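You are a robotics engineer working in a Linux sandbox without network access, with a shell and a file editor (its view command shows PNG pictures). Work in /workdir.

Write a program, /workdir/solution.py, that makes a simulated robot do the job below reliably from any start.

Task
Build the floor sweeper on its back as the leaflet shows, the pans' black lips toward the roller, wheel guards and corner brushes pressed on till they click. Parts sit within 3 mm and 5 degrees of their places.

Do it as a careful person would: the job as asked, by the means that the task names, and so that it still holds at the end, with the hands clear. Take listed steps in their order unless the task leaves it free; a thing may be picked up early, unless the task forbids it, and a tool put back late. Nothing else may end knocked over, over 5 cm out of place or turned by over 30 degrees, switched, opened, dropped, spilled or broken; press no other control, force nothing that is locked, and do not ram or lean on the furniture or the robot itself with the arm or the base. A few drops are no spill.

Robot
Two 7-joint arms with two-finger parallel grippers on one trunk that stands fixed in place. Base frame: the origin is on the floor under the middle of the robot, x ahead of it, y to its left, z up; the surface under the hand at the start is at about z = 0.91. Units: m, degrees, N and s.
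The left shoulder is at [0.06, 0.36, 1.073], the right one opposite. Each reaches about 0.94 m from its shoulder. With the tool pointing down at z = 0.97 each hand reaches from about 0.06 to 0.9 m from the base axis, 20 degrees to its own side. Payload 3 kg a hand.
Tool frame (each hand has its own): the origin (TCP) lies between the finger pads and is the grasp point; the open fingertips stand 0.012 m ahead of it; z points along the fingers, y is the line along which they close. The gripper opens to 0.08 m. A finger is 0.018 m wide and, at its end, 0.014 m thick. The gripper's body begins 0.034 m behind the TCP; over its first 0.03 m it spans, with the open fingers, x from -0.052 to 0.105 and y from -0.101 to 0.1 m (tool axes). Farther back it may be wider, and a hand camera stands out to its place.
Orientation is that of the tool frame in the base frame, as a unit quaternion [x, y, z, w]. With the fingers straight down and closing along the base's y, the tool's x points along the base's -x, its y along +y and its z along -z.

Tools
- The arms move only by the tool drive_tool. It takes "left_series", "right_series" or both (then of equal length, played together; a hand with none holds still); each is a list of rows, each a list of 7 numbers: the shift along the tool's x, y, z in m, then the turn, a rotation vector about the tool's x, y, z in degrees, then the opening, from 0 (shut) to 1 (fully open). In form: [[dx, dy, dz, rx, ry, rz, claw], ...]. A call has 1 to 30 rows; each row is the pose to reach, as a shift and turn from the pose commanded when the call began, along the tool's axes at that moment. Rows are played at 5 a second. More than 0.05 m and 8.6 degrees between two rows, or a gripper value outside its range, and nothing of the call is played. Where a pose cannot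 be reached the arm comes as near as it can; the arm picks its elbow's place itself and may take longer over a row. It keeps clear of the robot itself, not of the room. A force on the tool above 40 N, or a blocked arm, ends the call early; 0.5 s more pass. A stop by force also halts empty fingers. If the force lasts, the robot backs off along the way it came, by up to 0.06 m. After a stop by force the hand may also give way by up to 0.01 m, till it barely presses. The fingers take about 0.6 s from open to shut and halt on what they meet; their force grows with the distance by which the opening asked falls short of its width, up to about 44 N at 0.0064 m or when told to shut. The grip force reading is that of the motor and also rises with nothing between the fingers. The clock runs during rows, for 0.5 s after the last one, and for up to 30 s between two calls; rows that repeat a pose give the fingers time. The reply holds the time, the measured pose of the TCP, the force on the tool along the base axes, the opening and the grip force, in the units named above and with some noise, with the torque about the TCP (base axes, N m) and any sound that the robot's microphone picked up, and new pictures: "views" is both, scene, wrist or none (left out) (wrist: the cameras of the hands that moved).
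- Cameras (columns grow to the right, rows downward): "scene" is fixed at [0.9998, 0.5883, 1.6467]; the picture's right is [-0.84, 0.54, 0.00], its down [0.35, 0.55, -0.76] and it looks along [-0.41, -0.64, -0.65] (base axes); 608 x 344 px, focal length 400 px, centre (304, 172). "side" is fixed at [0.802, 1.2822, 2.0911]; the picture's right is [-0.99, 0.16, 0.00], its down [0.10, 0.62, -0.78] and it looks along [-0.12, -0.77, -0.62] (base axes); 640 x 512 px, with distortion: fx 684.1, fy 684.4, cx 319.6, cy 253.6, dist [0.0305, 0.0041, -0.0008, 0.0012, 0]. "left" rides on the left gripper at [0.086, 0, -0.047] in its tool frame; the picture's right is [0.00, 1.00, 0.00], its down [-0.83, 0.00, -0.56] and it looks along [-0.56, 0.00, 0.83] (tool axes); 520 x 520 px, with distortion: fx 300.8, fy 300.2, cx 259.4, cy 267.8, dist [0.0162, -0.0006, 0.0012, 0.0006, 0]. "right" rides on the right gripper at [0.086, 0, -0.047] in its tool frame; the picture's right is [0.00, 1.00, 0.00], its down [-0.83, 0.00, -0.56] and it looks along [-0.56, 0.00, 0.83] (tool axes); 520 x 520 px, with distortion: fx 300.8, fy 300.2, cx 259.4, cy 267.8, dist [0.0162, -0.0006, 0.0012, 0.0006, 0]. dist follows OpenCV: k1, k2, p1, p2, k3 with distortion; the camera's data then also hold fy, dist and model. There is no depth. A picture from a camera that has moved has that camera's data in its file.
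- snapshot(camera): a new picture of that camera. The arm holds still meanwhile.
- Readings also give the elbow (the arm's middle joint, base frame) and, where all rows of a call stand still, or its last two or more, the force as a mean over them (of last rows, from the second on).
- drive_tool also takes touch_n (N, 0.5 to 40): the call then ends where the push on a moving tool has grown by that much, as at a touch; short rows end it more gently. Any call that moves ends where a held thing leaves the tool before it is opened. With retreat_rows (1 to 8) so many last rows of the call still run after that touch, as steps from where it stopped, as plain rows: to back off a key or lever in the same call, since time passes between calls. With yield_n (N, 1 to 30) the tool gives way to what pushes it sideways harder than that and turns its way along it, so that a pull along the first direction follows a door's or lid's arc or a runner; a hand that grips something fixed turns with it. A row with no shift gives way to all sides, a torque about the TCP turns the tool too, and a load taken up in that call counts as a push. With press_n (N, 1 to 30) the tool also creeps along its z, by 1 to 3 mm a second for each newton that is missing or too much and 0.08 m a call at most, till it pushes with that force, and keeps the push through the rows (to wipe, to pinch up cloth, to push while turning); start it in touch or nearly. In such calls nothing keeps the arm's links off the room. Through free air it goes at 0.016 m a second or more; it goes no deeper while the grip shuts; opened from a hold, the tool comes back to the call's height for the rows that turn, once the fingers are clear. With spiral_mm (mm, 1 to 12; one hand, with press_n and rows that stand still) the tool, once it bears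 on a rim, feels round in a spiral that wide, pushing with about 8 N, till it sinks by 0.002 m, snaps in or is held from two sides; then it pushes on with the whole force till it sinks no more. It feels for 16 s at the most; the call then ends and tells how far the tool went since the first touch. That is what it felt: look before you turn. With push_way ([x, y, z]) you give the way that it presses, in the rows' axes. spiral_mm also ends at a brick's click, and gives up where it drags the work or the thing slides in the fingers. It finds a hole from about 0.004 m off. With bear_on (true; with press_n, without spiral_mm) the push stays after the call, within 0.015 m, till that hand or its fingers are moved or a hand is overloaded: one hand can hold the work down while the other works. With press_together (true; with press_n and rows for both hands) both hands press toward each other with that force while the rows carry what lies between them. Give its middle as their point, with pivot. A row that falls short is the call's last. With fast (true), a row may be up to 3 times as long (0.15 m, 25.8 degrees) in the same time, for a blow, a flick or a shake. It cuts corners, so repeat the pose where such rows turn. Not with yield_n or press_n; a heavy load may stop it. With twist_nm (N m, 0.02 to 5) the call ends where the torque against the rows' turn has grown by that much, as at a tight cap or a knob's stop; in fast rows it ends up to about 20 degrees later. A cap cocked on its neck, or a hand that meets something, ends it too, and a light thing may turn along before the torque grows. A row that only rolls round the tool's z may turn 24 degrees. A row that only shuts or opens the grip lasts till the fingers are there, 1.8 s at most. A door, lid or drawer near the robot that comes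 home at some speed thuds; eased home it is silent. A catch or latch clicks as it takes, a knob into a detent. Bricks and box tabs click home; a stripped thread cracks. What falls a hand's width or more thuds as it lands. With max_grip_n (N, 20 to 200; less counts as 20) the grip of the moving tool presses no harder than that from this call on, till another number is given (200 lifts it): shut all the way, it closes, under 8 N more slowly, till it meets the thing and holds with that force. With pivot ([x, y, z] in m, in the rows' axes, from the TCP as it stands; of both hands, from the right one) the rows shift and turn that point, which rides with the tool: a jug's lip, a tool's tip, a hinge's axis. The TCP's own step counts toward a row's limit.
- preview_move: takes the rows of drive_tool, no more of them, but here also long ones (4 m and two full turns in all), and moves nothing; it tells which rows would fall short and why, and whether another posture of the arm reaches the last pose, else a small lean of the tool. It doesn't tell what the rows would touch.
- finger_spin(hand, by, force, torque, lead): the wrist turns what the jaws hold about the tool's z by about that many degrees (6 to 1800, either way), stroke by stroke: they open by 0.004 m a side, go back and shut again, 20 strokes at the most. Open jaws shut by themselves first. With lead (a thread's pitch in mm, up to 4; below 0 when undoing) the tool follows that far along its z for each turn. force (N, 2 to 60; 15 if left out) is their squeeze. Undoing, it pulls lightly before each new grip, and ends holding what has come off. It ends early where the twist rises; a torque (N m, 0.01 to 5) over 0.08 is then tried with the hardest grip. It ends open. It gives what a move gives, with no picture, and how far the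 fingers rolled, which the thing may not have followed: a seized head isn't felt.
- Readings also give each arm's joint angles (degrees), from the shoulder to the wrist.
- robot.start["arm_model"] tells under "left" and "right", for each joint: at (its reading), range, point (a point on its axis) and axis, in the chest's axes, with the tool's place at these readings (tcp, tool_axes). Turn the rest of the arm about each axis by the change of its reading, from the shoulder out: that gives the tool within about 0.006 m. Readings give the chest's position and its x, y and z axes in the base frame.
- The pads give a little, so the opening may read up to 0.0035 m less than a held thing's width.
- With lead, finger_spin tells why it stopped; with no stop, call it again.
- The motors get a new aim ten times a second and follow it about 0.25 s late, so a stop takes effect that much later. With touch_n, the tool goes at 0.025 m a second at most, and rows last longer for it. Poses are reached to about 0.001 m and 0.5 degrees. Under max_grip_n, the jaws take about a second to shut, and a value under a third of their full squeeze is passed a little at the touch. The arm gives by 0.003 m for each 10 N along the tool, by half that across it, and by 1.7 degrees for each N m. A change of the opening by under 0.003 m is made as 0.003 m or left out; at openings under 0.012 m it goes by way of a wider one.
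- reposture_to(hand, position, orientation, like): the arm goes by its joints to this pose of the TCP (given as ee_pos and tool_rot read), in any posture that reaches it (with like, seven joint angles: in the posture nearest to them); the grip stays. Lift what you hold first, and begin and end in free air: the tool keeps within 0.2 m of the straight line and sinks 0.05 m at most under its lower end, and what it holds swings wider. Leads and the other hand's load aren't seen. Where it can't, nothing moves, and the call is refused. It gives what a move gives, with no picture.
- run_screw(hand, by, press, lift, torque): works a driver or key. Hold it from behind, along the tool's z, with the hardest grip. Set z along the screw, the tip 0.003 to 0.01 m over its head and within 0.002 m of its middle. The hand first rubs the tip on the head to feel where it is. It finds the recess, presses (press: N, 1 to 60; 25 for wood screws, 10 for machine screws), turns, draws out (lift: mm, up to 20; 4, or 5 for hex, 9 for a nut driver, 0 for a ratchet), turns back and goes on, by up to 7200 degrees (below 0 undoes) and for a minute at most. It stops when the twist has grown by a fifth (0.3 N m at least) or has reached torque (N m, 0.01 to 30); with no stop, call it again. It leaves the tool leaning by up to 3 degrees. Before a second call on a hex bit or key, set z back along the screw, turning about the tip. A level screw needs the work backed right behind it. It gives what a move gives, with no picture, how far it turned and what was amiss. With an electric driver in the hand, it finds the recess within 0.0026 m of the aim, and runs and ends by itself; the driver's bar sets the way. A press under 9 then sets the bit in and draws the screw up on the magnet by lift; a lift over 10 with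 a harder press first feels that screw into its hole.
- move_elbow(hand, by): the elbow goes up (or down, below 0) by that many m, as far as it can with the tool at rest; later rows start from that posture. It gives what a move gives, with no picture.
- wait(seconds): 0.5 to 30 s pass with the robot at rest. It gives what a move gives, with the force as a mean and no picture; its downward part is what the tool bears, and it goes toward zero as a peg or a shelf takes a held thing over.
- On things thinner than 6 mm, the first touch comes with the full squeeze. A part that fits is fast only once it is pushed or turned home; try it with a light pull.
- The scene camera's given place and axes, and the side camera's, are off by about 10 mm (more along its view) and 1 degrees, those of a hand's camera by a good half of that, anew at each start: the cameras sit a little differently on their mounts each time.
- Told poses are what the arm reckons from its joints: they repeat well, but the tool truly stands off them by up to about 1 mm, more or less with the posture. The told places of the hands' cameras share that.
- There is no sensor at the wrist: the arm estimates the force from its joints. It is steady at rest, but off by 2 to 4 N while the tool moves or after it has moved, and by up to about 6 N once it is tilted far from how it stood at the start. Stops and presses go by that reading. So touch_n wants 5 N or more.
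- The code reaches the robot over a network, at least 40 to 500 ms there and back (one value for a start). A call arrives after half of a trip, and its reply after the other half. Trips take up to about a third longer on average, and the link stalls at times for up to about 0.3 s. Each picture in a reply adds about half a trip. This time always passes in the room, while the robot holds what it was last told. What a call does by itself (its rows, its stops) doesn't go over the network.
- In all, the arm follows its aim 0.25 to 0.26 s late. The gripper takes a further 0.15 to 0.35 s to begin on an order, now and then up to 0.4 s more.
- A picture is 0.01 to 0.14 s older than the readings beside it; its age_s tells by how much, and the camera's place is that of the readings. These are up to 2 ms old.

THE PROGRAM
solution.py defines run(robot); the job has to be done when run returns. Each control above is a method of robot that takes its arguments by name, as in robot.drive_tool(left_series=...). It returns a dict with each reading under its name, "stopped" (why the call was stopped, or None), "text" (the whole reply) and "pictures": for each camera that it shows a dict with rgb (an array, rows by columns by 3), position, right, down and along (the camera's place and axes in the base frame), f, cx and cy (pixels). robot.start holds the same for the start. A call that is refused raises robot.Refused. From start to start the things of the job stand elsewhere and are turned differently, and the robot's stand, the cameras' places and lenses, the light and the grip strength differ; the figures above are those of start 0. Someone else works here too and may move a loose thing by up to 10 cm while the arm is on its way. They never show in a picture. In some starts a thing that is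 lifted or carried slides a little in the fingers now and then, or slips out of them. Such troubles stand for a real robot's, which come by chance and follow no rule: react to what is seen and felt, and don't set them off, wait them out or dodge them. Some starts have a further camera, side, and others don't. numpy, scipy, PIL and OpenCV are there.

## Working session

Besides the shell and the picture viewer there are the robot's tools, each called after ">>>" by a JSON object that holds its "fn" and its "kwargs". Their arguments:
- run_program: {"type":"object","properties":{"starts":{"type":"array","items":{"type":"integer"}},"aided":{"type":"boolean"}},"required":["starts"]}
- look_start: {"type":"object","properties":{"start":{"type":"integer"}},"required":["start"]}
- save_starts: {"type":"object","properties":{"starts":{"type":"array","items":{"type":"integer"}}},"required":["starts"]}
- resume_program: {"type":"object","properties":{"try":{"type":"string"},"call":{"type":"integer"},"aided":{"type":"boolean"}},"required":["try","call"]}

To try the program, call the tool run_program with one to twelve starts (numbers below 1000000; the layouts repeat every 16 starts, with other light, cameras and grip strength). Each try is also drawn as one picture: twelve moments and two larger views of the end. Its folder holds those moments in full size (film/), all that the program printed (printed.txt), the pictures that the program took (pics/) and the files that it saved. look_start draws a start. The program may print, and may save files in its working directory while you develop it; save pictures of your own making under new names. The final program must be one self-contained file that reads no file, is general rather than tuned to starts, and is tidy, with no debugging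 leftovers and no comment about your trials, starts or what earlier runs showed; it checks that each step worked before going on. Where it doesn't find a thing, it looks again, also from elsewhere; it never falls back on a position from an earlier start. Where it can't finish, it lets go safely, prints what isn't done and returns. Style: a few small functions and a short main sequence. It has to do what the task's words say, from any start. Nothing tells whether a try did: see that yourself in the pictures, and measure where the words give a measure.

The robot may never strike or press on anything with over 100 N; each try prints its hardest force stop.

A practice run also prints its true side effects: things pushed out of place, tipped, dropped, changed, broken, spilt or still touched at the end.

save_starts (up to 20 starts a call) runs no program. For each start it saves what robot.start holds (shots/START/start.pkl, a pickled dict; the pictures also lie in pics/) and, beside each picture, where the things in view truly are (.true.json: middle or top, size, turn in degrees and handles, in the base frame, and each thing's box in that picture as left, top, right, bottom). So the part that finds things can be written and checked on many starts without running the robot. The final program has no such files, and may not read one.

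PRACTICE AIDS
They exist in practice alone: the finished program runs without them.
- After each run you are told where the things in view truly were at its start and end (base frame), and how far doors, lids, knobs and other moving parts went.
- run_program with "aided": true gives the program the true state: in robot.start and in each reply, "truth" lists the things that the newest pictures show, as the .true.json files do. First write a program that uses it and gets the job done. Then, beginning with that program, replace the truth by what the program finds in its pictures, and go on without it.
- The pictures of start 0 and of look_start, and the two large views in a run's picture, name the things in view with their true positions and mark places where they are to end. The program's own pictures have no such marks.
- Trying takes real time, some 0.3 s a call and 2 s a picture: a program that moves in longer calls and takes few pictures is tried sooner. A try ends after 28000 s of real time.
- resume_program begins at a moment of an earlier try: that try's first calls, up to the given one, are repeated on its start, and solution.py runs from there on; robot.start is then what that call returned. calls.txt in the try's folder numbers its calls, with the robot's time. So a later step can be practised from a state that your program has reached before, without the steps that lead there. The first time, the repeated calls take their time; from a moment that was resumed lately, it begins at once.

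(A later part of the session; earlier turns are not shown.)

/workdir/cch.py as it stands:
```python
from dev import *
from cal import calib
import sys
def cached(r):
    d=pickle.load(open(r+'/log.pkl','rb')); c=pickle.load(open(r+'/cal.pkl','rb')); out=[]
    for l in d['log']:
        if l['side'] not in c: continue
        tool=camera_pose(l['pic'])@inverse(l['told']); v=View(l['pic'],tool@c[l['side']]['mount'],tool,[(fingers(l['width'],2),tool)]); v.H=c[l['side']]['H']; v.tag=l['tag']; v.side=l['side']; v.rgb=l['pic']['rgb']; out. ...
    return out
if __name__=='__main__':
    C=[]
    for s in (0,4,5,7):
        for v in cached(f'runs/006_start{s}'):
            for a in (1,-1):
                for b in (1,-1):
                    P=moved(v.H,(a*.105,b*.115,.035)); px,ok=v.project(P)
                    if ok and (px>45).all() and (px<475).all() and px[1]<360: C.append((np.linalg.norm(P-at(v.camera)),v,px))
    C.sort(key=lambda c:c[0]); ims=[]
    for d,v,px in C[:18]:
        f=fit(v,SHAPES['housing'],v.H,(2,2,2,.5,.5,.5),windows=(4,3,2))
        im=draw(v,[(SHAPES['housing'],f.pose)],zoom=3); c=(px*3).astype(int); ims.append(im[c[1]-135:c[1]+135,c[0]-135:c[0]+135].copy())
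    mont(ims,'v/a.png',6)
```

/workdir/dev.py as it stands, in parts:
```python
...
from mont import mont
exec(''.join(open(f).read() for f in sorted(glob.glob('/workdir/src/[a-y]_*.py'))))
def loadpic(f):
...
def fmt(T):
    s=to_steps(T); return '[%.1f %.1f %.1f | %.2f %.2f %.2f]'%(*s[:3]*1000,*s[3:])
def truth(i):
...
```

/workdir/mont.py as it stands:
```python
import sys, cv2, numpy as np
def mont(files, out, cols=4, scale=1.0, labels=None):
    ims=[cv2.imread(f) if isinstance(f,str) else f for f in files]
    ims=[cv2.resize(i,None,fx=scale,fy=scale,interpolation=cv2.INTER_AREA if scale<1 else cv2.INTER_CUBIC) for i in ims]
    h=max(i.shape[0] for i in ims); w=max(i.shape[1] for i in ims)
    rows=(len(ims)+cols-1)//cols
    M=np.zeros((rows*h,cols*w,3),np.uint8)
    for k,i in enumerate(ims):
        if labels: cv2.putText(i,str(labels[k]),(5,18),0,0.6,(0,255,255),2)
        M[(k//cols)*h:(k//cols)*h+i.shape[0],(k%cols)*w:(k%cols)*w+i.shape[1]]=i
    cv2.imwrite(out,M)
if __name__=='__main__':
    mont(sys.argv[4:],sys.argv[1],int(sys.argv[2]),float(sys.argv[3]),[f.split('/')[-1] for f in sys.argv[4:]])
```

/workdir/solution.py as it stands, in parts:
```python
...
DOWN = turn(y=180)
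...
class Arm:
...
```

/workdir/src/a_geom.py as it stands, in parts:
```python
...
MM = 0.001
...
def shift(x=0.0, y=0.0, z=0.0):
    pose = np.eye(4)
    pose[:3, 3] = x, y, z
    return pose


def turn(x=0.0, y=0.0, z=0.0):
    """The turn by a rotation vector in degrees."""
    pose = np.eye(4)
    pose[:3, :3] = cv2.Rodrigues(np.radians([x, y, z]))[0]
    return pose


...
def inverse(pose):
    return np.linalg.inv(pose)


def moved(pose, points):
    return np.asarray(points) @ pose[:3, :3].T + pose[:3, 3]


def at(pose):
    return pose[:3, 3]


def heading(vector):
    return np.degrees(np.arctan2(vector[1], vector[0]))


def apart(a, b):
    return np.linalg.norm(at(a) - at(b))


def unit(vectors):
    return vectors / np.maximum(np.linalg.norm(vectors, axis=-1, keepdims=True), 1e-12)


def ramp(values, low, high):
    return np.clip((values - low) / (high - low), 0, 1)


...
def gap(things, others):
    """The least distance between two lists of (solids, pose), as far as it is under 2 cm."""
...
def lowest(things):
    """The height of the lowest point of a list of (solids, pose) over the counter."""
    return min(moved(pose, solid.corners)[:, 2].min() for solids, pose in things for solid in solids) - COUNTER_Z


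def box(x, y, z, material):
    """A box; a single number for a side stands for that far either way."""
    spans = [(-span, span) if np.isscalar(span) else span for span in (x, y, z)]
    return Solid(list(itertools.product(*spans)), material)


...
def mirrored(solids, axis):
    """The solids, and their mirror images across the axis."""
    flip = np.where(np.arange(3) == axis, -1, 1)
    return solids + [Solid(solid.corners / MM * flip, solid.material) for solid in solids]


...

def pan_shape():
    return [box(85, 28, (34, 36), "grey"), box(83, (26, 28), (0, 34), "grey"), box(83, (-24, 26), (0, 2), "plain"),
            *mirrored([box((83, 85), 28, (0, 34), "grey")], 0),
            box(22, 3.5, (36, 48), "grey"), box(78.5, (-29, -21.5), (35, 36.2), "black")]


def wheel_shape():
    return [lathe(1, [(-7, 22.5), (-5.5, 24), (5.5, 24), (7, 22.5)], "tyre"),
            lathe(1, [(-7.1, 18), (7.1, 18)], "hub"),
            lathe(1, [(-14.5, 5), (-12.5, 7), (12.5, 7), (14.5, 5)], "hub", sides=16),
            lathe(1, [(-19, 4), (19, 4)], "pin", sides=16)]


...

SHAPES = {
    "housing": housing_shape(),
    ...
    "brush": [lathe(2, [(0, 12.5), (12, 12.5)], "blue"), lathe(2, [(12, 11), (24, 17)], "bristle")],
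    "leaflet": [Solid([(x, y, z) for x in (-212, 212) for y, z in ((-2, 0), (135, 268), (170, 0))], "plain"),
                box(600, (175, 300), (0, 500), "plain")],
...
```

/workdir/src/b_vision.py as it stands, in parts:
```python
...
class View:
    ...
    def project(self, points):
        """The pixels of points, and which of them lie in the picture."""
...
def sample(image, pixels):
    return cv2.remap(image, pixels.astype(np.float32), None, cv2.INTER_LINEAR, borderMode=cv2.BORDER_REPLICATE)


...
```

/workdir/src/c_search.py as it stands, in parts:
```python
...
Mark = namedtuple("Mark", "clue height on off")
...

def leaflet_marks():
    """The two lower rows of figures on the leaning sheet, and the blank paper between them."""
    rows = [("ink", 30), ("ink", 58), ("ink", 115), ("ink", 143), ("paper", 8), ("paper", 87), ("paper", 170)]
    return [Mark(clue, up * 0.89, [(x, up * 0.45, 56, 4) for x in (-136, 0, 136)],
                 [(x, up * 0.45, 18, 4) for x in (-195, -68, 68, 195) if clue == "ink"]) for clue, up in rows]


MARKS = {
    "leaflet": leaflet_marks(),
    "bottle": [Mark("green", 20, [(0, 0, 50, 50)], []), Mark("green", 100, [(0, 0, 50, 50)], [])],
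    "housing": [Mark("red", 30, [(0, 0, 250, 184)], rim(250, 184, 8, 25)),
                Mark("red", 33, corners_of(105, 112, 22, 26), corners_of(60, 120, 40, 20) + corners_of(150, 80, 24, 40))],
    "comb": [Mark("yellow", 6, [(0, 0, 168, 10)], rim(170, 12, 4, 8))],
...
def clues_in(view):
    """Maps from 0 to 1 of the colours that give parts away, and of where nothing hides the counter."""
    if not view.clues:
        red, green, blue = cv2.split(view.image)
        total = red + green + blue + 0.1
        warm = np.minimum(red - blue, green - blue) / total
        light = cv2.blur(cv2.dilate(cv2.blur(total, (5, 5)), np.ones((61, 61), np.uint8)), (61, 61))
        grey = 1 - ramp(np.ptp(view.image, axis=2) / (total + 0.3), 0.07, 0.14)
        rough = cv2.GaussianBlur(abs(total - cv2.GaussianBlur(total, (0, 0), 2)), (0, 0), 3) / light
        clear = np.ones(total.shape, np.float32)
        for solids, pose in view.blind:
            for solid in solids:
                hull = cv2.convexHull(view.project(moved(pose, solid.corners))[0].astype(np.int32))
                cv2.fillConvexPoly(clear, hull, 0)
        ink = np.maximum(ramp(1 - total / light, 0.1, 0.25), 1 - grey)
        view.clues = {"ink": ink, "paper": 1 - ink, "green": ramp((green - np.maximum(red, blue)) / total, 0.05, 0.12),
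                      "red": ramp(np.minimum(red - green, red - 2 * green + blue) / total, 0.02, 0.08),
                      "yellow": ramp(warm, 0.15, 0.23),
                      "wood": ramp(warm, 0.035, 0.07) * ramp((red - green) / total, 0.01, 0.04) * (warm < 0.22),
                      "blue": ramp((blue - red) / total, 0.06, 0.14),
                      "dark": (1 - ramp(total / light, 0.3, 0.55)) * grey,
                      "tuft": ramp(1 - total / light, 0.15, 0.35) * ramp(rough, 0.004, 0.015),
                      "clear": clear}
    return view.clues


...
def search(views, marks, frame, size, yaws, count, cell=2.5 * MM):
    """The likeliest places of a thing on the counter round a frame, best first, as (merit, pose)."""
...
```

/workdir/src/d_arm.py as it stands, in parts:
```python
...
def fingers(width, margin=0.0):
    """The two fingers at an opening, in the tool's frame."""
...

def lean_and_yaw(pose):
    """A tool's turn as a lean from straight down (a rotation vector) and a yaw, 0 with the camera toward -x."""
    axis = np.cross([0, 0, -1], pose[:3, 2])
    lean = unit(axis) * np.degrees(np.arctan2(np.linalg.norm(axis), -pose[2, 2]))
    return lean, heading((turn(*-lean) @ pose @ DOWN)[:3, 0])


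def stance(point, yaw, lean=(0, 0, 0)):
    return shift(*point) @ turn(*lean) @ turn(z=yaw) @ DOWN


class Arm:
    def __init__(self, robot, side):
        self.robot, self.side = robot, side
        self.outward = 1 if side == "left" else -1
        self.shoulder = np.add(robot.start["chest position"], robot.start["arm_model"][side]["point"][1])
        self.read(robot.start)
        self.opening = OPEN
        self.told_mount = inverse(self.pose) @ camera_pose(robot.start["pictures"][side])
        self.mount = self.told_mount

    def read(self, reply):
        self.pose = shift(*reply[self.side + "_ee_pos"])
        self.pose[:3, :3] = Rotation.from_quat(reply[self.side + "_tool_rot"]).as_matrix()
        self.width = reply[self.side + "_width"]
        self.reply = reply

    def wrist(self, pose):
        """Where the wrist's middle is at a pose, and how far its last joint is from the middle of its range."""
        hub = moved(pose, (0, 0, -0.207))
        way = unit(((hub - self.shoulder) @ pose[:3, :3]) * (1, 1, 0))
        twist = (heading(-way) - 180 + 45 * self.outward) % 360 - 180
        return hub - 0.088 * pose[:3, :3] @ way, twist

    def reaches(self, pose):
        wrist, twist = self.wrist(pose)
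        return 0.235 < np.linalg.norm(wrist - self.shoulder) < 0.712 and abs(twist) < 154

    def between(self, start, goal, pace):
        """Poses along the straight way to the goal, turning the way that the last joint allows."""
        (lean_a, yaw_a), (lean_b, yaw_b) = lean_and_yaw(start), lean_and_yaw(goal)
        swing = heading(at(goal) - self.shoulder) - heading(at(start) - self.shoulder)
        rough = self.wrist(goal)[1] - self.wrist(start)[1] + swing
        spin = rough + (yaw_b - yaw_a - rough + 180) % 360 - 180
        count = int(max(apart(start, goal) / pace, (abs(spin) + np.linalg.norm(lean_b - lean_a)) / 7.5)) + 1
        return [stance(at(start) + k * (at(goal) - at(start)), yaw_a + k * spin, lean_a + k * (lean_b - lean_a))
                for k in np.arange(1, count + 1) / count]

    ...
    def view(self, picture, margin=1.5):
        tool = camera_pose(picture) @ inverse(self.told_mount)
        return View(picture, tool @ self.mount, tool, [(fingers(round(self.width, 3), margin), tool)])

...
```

View /workdir/v/a.png

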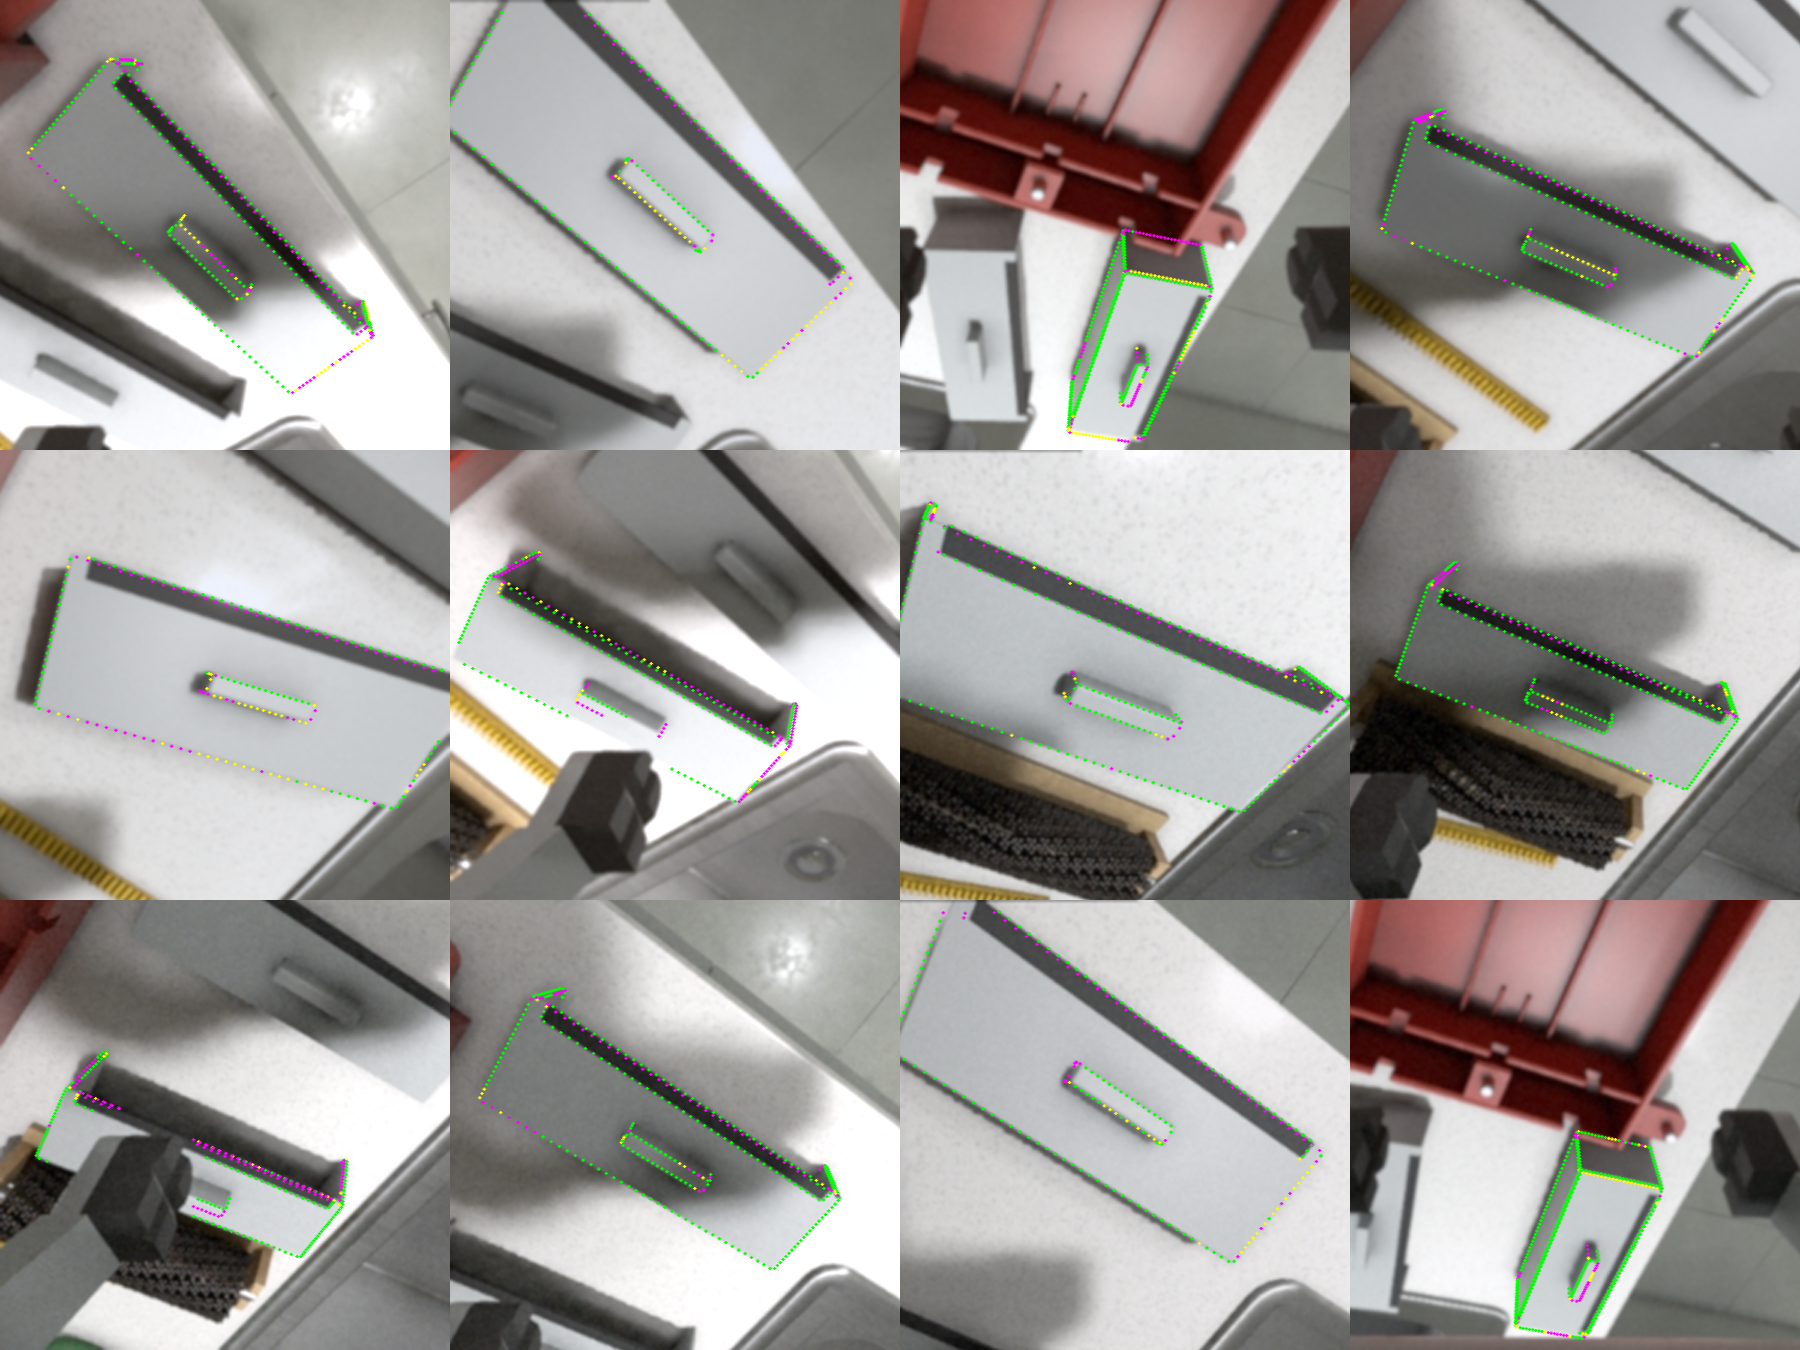

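```bash
cd /workdir && cat > ed.py <<'E'
def sub(f,a,b):
    f=f if '/' in f else [g for g in __import__('glob').glob('/workdir/src/'+f+'_*.py')][0]
    s=open(f).read(); assert s.count(a)==1,(f,s.count(a),a); open(f,'w').write(s.replace(a,b))
def cut(f,a,b,new):
    f=f if '/' in f else [g for g in __import__('glob').glob('/workdir/src/'+f+'_*.py')][0]
    s=open(f).read(); i=s.index(a); j=s.index(b,i+1) if b else len(s); open(f,'w').write(s[:i]+new+s[j:])
E
python3 - <<'E'
from ed import *
cut('a','def pan_shape','def wheel_shape','''def pan_shape():
    side = [box((83, 85), 28, (0, 34), "grey"), box((78.5, 85), (-28, -21.5), (34, 36), "grey")]
    return [box(85, (-21.5, 28), (34, 36), "grey"), box(83, (26, 28), (0, 34), "grey"), *mirrored(side, 0),
            box(83, (-24, 26), (0, 2), "plain"), box(22, 3.5, (36, 48), "grey"),
            box(78.5, (-29, -21.5), (34, 36), "black")]


''')
cut('c','def leaflet_marks','MARKS = {','''def leaflet_marks():
    """The two lower rows of figures on the leaning sheet, and the blank paper round them."""
    rows = [("print", 30), ("print", 58), ("print", 115), ("print", 143), ("blank", 6), ("blank", 86), ("blank", 170)]
    return [Mark(clue, up * 0.89, [(x, up * 0.45, 56, 4) for x in (-136, 0, 136)],
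                 [(x, up * 0.45, 30, 4) for x in (-272, -68, 68, 272) if clue == "print"]) for clue, up in rows]


''')
sub('c','''        ink = np.maximum(ramp(1 - total / light, 0.1, 0.25), 1 - grey)
        view.clues = {"ink": ink, "paper": 1 - ink, ''','''        printed = ramp(rough, 0.008, 0.025)
        view.clues = {"print": printed, "blank": 1 - printed, ''')
E
cat > t2.py <<'E'
from dev import *
from cch import cached
ims=[]
for s in (0,4,5,7):
    V=cached(f'runs/006_start{s}'); H=V[0].H
    W=[v for v in V if v.camera[:3,2]@H[:3,1]>0.7]
    for w in [[v] for v in W]+[[v for v in V if v.camera[:3,2]@H[:3,1]>0.3]]:
        t=time.time(); F=search(w,MARKS['leaflet'],H@shift(0.0,0.2),(0.6,0.2),np.arange(-10,11,2),2,4*MM); t=time.time()-t
        print(s,len(w),'%.1fs'%t,['%.2f %s'%(m,fmt(inverse(H)@T)) for m,T in F])
    ims.append((clues_in(W[0])['print']*255).astype(np.uint8)[...,None].repeat(3,2))
mont(ims,'v/a.png',4,0.8)
E
python3 t2.py
```

```text
0 1 1.7s ['0.53 [-44.0 256.0 0.0 | 0.00 0.00 -4.00]', '0.52 [72.0 180.0 0.0 | -0.00 -0.00 -10.00]']
0 1 1.6s ['0.59 [76.0 188.0 0.0 | -0.00 -0.00 -10.00]', '0.52 [72.0 212.0 0.0 | -0.00 -0.00 -10.00]']
0 9 2.2s ['0.57 [80.0 192.0 0.0 | -0.00 -0.00 -10.00]', '0.52 [88.0 216.0 0.0 | -0.00 0.00 -6.00]']
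4 1 1.7s ['0.50 [-48.0 296.0 0.0 | -0.00 -0.00 -10.00]', '0.48 [72.0 176.0 0.0 | -0.00 -0.00 -10.00]']
4 10 2.4s ['0.56 [88.0 240.0 0.0 | -0.00 -0.00 -6.00]', '0.53 [92.0 264.0 0.0 | -0.00 -0.00 2.00]']
5 1 1.7s ['0.51 [96.0 204.0 0.0 | -0.00 -0.00 -10.00]', '0.47 [104.0 228.0 0.0 | -0.00 0.00 -6.00]']
5 1 1.7s ['0.60 [92.0 204.0 0.0 | -0.00 -0.00 -10.00]', '0.54 [96.0 180.0 -0.0 | -0.00 -0.00 0.00]']
5 10 2.3s ['0.56 [100.0 204.0 0.0 | -0.00 0.00 -6.00]', '0.50 [104.0 228.0 0.0 | -0.00 0.00 -6.00]']
7 1 1.7s ['0.47 [92.0 208.0 0.0 | -0.00 -0.00 -10.00]', '0.46 [-36.0 216.0 0.0 | 0.00 -0.00 10.00]']
7 1 1.7s ['0.50 [88.0 228.0 0.0 | -0.00 -0.00 -10.00]', '0.47 [-20.0 48.0 0.0 | 0.00 -0.00 10.00]']
7 11 2.4s ['0.58 [-32.0 216.0 0.0 | 0.00 -0.00 10.00]', '0.53 [-36.0 192.0 0.0 | 0.00 -0.00 6.00]']
```

View /workdir/v/a.png

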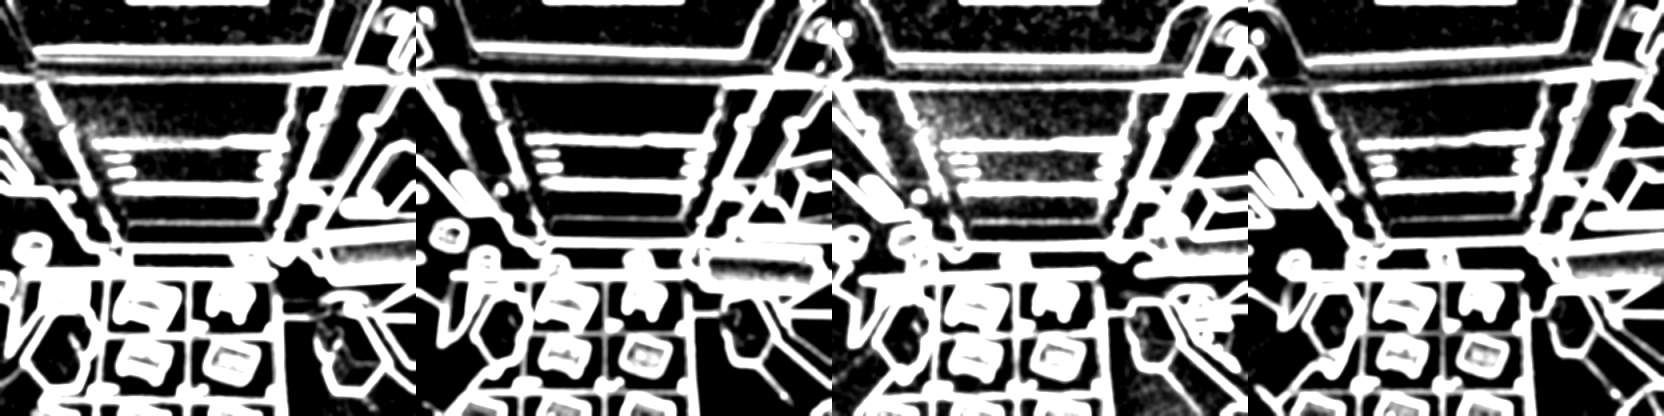

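```bash
cd /workdir && python3 - <<'E'
from ed import *
cut('c','def leaflet_marks','MARKS = {','')
sub('c','''    "leaflet": leaflet_marks(),\n''','')
sub('c','''        printed = ramp(rough, 0.008, 0.025)
        view.clues = {"print": printed, "blank": 1 - printed, "green": ramp((green - np.maximum(red, blue)) / total, 0.05, 0.12),
''','''        detail = (cv2.GaussianBlur(total, (0, 0), 1.5) - cv2.GaussianBlur(total, (0, 0), 5)) / light
        view.clues = {"detail": np.clip(detail, -0.05, 0.05) * clear,
                      "green": ramp((green - np.maximum(red, blue)) / total, 0.05, 0.12),
''')
open('src/c_search.py','a').write('''

def find_leaflet(views, housing, cell=5 * MM):
    """The leaflet leans behind the housing, on the plane where its print agrees between the views."""
    xs, heights = np.meshgrid(np.arange(-0.6, 0.6, cell), np.arange(0, 0.25, cell))
    sheet = np.stack([xs, heights * LEAFLET_LEAN, heights], -1)
    found = []
    for y, yaw in itertools.product(np.arange(0.13, 0.42, cell), range(-8, 9, 2)):
        foot = housing @ shift(y=y) @ turn(z=yaw)
        seen = [view.project(moved(foot, sheet)) for view in views]
        layers = np.array([sample(clues_in(view)["detail"], pixels) * inside for view, (pixels, inside) in zip(views, seen)])
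        agreement = np.convolve((layers.sum(0) ** 2 - (layers ** 2).sum(0)).sum(0), np.ones(int(0.43 / cell)), "same")
        found.append((agreement.max(), foot @ shift(x=xs[0, agreement.argmax()])))
    return max(found, key=lambda pair: pair[0])[1]
''')
sub('a','''SHAPES = {''','''LEAFLET_LEAN = 0.5
SHAPES = {''')
sub('a','((-2, 0), (135, 268), (170, 0))','((0, 0), (270 * LEAFLET_LEAN, 270), (170, 0))')
E
cat > t2.py <<'E'
from dev import *
from cch import cached
ims=[]
for s in (0,4,5,7):
    V=cached(f'runs/006_start{s}'); H=V[0].H
    W=sorted(V,key=lambda v:-v.camera[:3,2]@H[:3,1])
    for n in (2,3,5):
        t=time.time(); T=find_leaflet(W[:n],H); print(s,n,'%.1fs'%(time.time()-t),fmt(inverse(H)@T))
    im=W[0].rgb[...,::-1].copy(); cv2.polylines(im,[W[0].project(moved(T,[(-.212,0,0),(.212,0,0),(.212,.1,.2),(-.212,.1,.2)]))[0].astype(np.int32)],True,(0,255,0)); ims.append(im[260:])
mont(ims,'v/a.png',2)
E
python3 t2.py
```

```text
0 2 2.0s [-79.2 193.9 0.0 | 0.00 -0.00 8.00]
0 3 3.1s [-74.3 179.6 -0.0 | 0.00 -0.00 8.00]
0 5 5.0s [-85.0 215.0 0.0 | 0.00 0.00 -0.00]
4 2 1.9s [-39.6 250.6 0.0 | -0.00 -0.00 -8.00]
4 3 2.5s [84.9 248.0 0.0 | -0.00 -0.00 2.00]
4 5 4.6s [84.9 248.0 0.0 | -0.00 -0.00 2.00]
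5 2 1.7s [-64.4 221.0 0.0 | -0.00 -0.00 8.00]
5 3 2.5s [-74.3 229.6 0.0 | -0.00 -0.00 8.00]
5 5 4.3s [-69.6 232.7 0.0 | -0.00 -0.00 6.00]
7 2 1.6s [54.5 327.7 -0.0 | -0.00 -0.00 8.00]
7 3 2.4s [79.6 236.6 -0.0 | 0.00 -0.00 -6.00]
7 5 4.3s [-69.8 249.9 0.0 | 0.00 0.00 -4.00]
```

View /workdir/v/a.png

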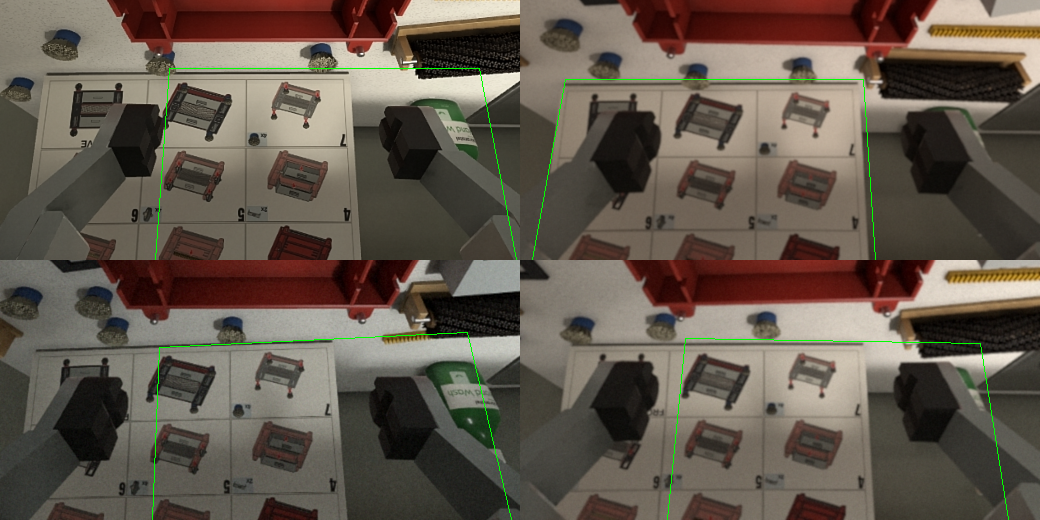

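```bash
cd /workdir && python3 - <<'E'
from ed import *
cut('d','def lean_and_yaw','class Arm','''def stance(point, yaw, lean=(0, 0, 0)):
    """A tool's pose: a yaw, 0 with the camera toward -x, then a lean from straight down as a rotation vector."""
    return shift(*point) @ turn(z=yaw) @ turn(*lean) @ DOWN


def yaw_and_lean(pose):
    axis = np.cross([0, 0, -1], pose[:3, 2])
    lean = unit(axis) * np.degrees(np.arctan2(np.linalg.norm(axis), -pose[2, 2]))
    yaw = heading((turn(*-lean) @ pose @ DOWN)[:3, 0])
    return yaw, moved(turn(z=-yaw), lean)


''')
sub('d','(lean_a, yaw_a), (lean_b, yaw_b) = lean_and_yaw(start), lean_and_yaw(goal)','(yaw_a, lean_a), (yaw_b, lean_b) = yaw_and_lean(start), yaw_and_lean(goal)')
sub('d','''        self.mount = self.told_mount
''','''        self.mount = self.told_mount
        self.load, self.held = None, None
''')
sub('d','''    def wrist(self, pose):''','''    def body(self, pose):
        """The hand and what it holds, at a pose."""
        load = [(SHAPES[self.load.kind], pose @ self.held)] if self.load else []
        return [(HAND + fingers(round(self.width, 3)), pose), *load]

    def wrist(self, pose):''')
E
cat > src/e_plan.py <<'E'


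# ---------------------------------------------------------------- the parts and how to hold them

@dataclass(eq=False)
class Thing:
    """Something on the counter; seat is its pose in the housing's frame once it is built in."""
    kind: str
    pose: np.ndarray
    seat: np.ndarray = None


# The fingers close along a part's y at that width, with their tips no lower than tips (mm in the part's frame).
# They may do so off the middle along its x, and leaning about y or x. Twins leave the part looking the same.
Kind = namedtuple("Kind", "seats twins width tips offsets leans rolls")


def seats(xs, ys, z, yaw=0):
    return [shift(x * MM, y * MM, z * MM) @ turn(z=yaw) for x in xs for y in ys]


def either_way(*values):
    return [0, *values, *(-value for value in values)]


ENDS = [turn(z=0), turn(z=180)]
KINDS = {
    "comb": Kind(seats([0], [0], 4), ENDS, 12, 1.5, either_way(15, 30, 45, 60), either_way(10, 20, 30, 40), either_way(5, 10)),
    "roller": Kind(seats([0], [0], 34), ENDS, 42, -9, either_way(15, 30, 45), either_way(10, 20, 30, 40), either_way(10, 20)),
    "pan": Kind(seats([0], [59], 4) + seats([0], [-59], 4, 180), ENDS[:1], 7, 37.5, either_way(8), either_way(10, 20, 30), [0]),
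    "wheel": Kind(seats([-105.5, 105.5], [58, -58], 32, 90), [end @ turn(y=a) for end in ENDS for a in either_way(15, 30)],
                  14, 10, [0], [0], [0]),
    "guard": Kind(seats([-105.5, 105.5], [0], 40, 90), ENDS, 30, 5, [0], either_way(10, 20), [0]),
    "brush": Kind(seats([-105, 105], [115, -115], 33), [turn(z=a) for a in range(0, 360, 15)], 25, 1.5, [0], either_way(10, 20), [0]),
}
SPARE = {"take": 12 * MM, "leave": 7 * MM}
HOVER = 55 * MM

Plan = namedtuple("Plan", "cost arm grasp target place")


def grasps(kind):
    """The ways to hold a part, as (cost, the tool's pose in the part's frame), the plainest first."""
    spec, ways = KINDS[kind], []
    for offset, lean, roll, end, higher in itertools.product(spec.offsets, spec.leans, spec.rolls, ENDS, (0, 2, 4)):
        pose = turn(x=roll) @ turn(y=lean) @ end @ DOWN
        height = spec.tips + higher - moved(pose, [(-9, 0, 12), (9, 0, 12)])[:, 2].min()
        ways.append((abs(offset) / 20 + abs(lean) / 10 + abs(roll) / 4 + higher / 2, shift(offset * MM, 0, height * MM) @ pose))
    return sorted(ways, key=lambda way: way[0])


def hazard(arm, pose, opening, others):
    """How awkward it is to bring the hand down to a pose; infinite if it cannot be done."""
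    if not (arm.reaches(pose) and arm.reaches(shift(z=HOVER) @ pose)):
        return np.inf
    jaws, hand = [(fingers(round(opening, 3)), pose)], [(HAND, pose)]
    jaws_gap, hand_gap = (min(gap(piece, others), lowest(piece)) / MM for piece in (jaws, hand))
    if jaws_gap < 0.5 or hand_gap < 1:
        return np.inf
    return 0.4 * max(3 - jaws_gap, 0) + 20 / hand_gap - 1 + (abs(arm.wrist(pose)[1]) / 150) ** 2


def easiest(arm, poses, opening, others):
    """The least awkward of some poses, as (hazard, its index)."""
    best = np.inf, 0
    for index in np.argsort([abs(arm.wrist(pose)[1]) for pose in poses]):
        if (abs(arm.wrist(poses[index])[1]) / 150) ** 2 < best[0]:
            best = min(best, (hazard(arm, poses[index], opening, others), index))
    return best


def plan(bench, part, targets, arms):
    """The best arm and grasp to take a part from where it lies to one of the targets, or None."""
    spec, others, best = KINDS[part.kind], bench.solids(but=part), Plan(np.inf, *[None] * 4)
    for (cost, grasp), arm in itertools.product(grasps(part.kind), arms):
        cost += 0.7 * (arm is not bench.active)
        if cost >= best.cost:
            continue
        takes = [twin @ grasp for twin in spec.twins]
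        taking, take = easiest(arm, [part.pose @ g for g in takes], spec.width * MM + SPARE["take"], others)
        if cost + taking >= best.cost or gap([(HAND, grasp)], [(SHAPES[part.kind], np.eye(4))]) < 3 * MM:
            continue
        places = [(target, target @ twin @ grasp) for target in targets for twin in spec.twins]
        leaving, place = easiest(arm, [p[1] for p in places], spec.width * MM + SPARE["leave"], others)
        if cost + taking + leaving < best.cost:
            best = Plan(cost + taking + leaving, arm, takes[take], *places[place])
    return best if best.arm else None
E
cat > t3.py <<'E'
from dev import *
import sys
class R: pass
class B:
    active=None
    def solids(s,but=None): return [(SHAPES[t.kind],t.pose) for t in s.things if t is not but]
for s in range(16):
    r=R(); r.start=pickle.load(open(f'shots/{s}/start.pkl','rb')); arms=[Arm(r,k) for k in('left','right')]
    tr=truth(s); H=tr['housing'][0]
    if H[:2,1]@at(H)[:2]<0: H=H@turn(z=180)
    b=B(); b.things=[Thing('housing',H),Thing('leaflet',H@shift(0.08,0.235))]
    for k,v in tr.items():
        for T in v:
            if k=='roller': b.things+=[Thing('cradle',T),Thing(k,T@shift(z=.03))]
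            elif k=='wheel': b.things.append(Thing(k,T@shift(z=.032)@turn(z=90)))
            elif k in('guard','rack'): b.things.append(Thing(k,T@turn(z=90)))
            elif k!='housing': b.things.append(Thing(k,T))
    out=[]; t0=time.time()
    for k in KINDS:
        free=list(KINDS[k].seats)
        for p in [t for t in b.things if t.kind==k]:
            P=plan(b,p,[H@x for x in free],arms)
            if not P: out.append(k+':NONE'); p.pose=H@free.pop(); continue
            y,l=yaw_and_lean(p.pose@P.grasp); b.active=P.arm
            out.append('%s%s%.1f'%(k[0],P.arm.side[0].upper(),P.cost)+('(%d,%d,%d)'%(P.grasp[0,3]*1000,l[1],l[0]) if abs(l).max()>1 or abs(P.grasp[0,3])>.001 and k!='wheel' else ''))
            p.pose=P.target; free=[x for x in free if apart(H@x,P.target)>.001]
    print(s,'%.0fs'%(time.time()-t0),*out,flush=True)
E
python3 t3.py
```

```text
0 13s comb:NONE roller:NONE pL1.4 pan:NONE wL0.6(5,14,0) wL0.7 wR1.6(-5,14,0) wR0.9(5,14,0) guard:NONE guard:NONE bR3.1(0,9,0) bR1.2 bR0.9 bR3.3(0,-10,0)
1 14s cL8.2(15,19,0) roller:NONE pL0.5 pL0.5 wL0.6(5,14,0) wL0.6(5,14,0) wL0.6(5,14,0) wL0.6 guard:NONE guard:NONE bL1.7(0,-10,0) bL0.9 bR3.0(0,9,0) bL2.3(0,-10,0)
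2 19s cR18.9(45,-9,-5) roller:NONE pL1.1 pL1.7(0,-10,0) wL0.6(5,14,0) wL0.6(5,14,0) wL0.6 wL2.6(-11,29,0) guard:NONE guard:NONE bR1.6 brush:NONE bR2.4(0,9,0) bR3.9(0,19,0)
3 15s comb:NONE roller:NONE pL1.1 pL0.6 wL0.6(5,14,0) wL0.6(5,14,0) wL0.6 wL0.6(-5,-15,0) guard:NONE guard:NONE bL0.7 bR3.0 bR1.3 bR6.4(0,-10,0)
4 33s cL9.3(-60,-10,0) rL0.4 pL0.5 pL0.7 wL0.7(5,14,0) wL0.6(5,14,0) wL0.7(5,14,0) wL0.7(5,14,0) guard:NONE guard:NONE bL0.7 bL1.3 bL5.5(0,-10,0) bL4.0(0,9,0)
5 11s comb:NONE rL9.0(30,9,10) pL0.4 pL0.7 wL0.6(5,14,0) wL0.6(5,14,0) wL0.7 wL0.7(-5,-15,0) guard:NONE guard:NONE bL0.9 bL0.6 bR2.1 bR1.2
6 13s cL30.5(60,19,0) roller:NONE pL0.6 pL2.8(8,19,0) wL0.5(-5,-15,0) wL0.5(-5,-15,0) wL0.5(-5,-15,0) wL2.0(-6,-15,0) guard:NONE guard:NONE bL0.6 bL0.9 bR1.7 brush:NONE
7 21s cL14.3(45,9,5) rL24.0(30,9,20) pL0.5 pL0.7 wL0.6(5,14,0) wL0.6(5,14,0) wL0.6(5,14,0) wL0.6(5,14,0) guard:NONE guard:NONE bL0.9 bL0.8 bL1.0 bR1.7
8 21s comb:NONE roller:NONE pL1.2 pL0.6 wL0.6(5,14,0) wL0.6(5,14,0) wL0.6(5,14,0) wL0.6 guard:NONE guard:NONE bR1.5 bR1.8 bL2.7(0,9,0) bL4.0(0,-20,0)
9 19s comb:NONE rL11.0(45,19,10) pL0.6 pL0.7 wL0.5(5,14,0) wL0.5(5,14,0) wL0.5(5,14,0) wL0.5 guard:NONE guard:NONE bL0.8 bL1.2 bL1.1 brush:NONE
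10 16s comb:NONE roller:NONE pL1.2 pL2.7(0,-20,0) wL0.6(5,14,0) wL0.6(5,14,0) wL0.6 wL0.6(-5,-15,0) guard:NONE guard:NONE bR2.0 bR1.3 bR3.1(0,-10,0) bR5.5(0,19,0)
11 23s cL11.4(45,0,4) rL3.3(15,19,0) pL0.5 pL0.6 wL0.6(5,14,0) wL0.6(5,14,0) wL0.6(5,14,0) wL0.6(5,14,0) guard:NONE guard:NONE bL1.1 bL0.6 bL1.0 bL0.7
12 30s comb:NONE rL1.1 pL0.5 pL0.5 wL0.7(5,14,0) wL0.7(5,14,0) wL0.7(5,14,0) wL0.7(5,14,0) guard:NONE guard:NONE bL0.9 bL1.1 bL1.0 bL3.5(0,9,0)
13 11s comb:NONE rL5.1(30,20,0) pL0.4 pL0.7 wL0.6(5,15,0) wL0.6(5,15,0) wL0.7 wL0.7(-5,-15,0) guard:NONE guard:NONE bL2.6(0,-10,0) bL0.7 bL2.0(0,-10,0) bR2.5
14 25s cL14.8(45,9,5) roller:NONE pL0.4 pL0.7 wL0.6(5,14,0) wL0.6(5,14,0) wL0.7(5,14,0) wL0.7(-5,-15,0) guard:NONE guard:NONE bR2.7 bR0.7 bR1.8 bL3.4(0,9,0)
15 23s comb:NONE rL15.7(45,29,10) pL0.5 pL1.7(0,-10,0) wL0.6(5,14,0) wL0.6(5,14,0) wL0.6(5,14,0) wL0.6 guard:NONE guard:NONE bR2.2 bR1.4 bL6.3(0,-10,0) bL2.1(0,-10,0)
```

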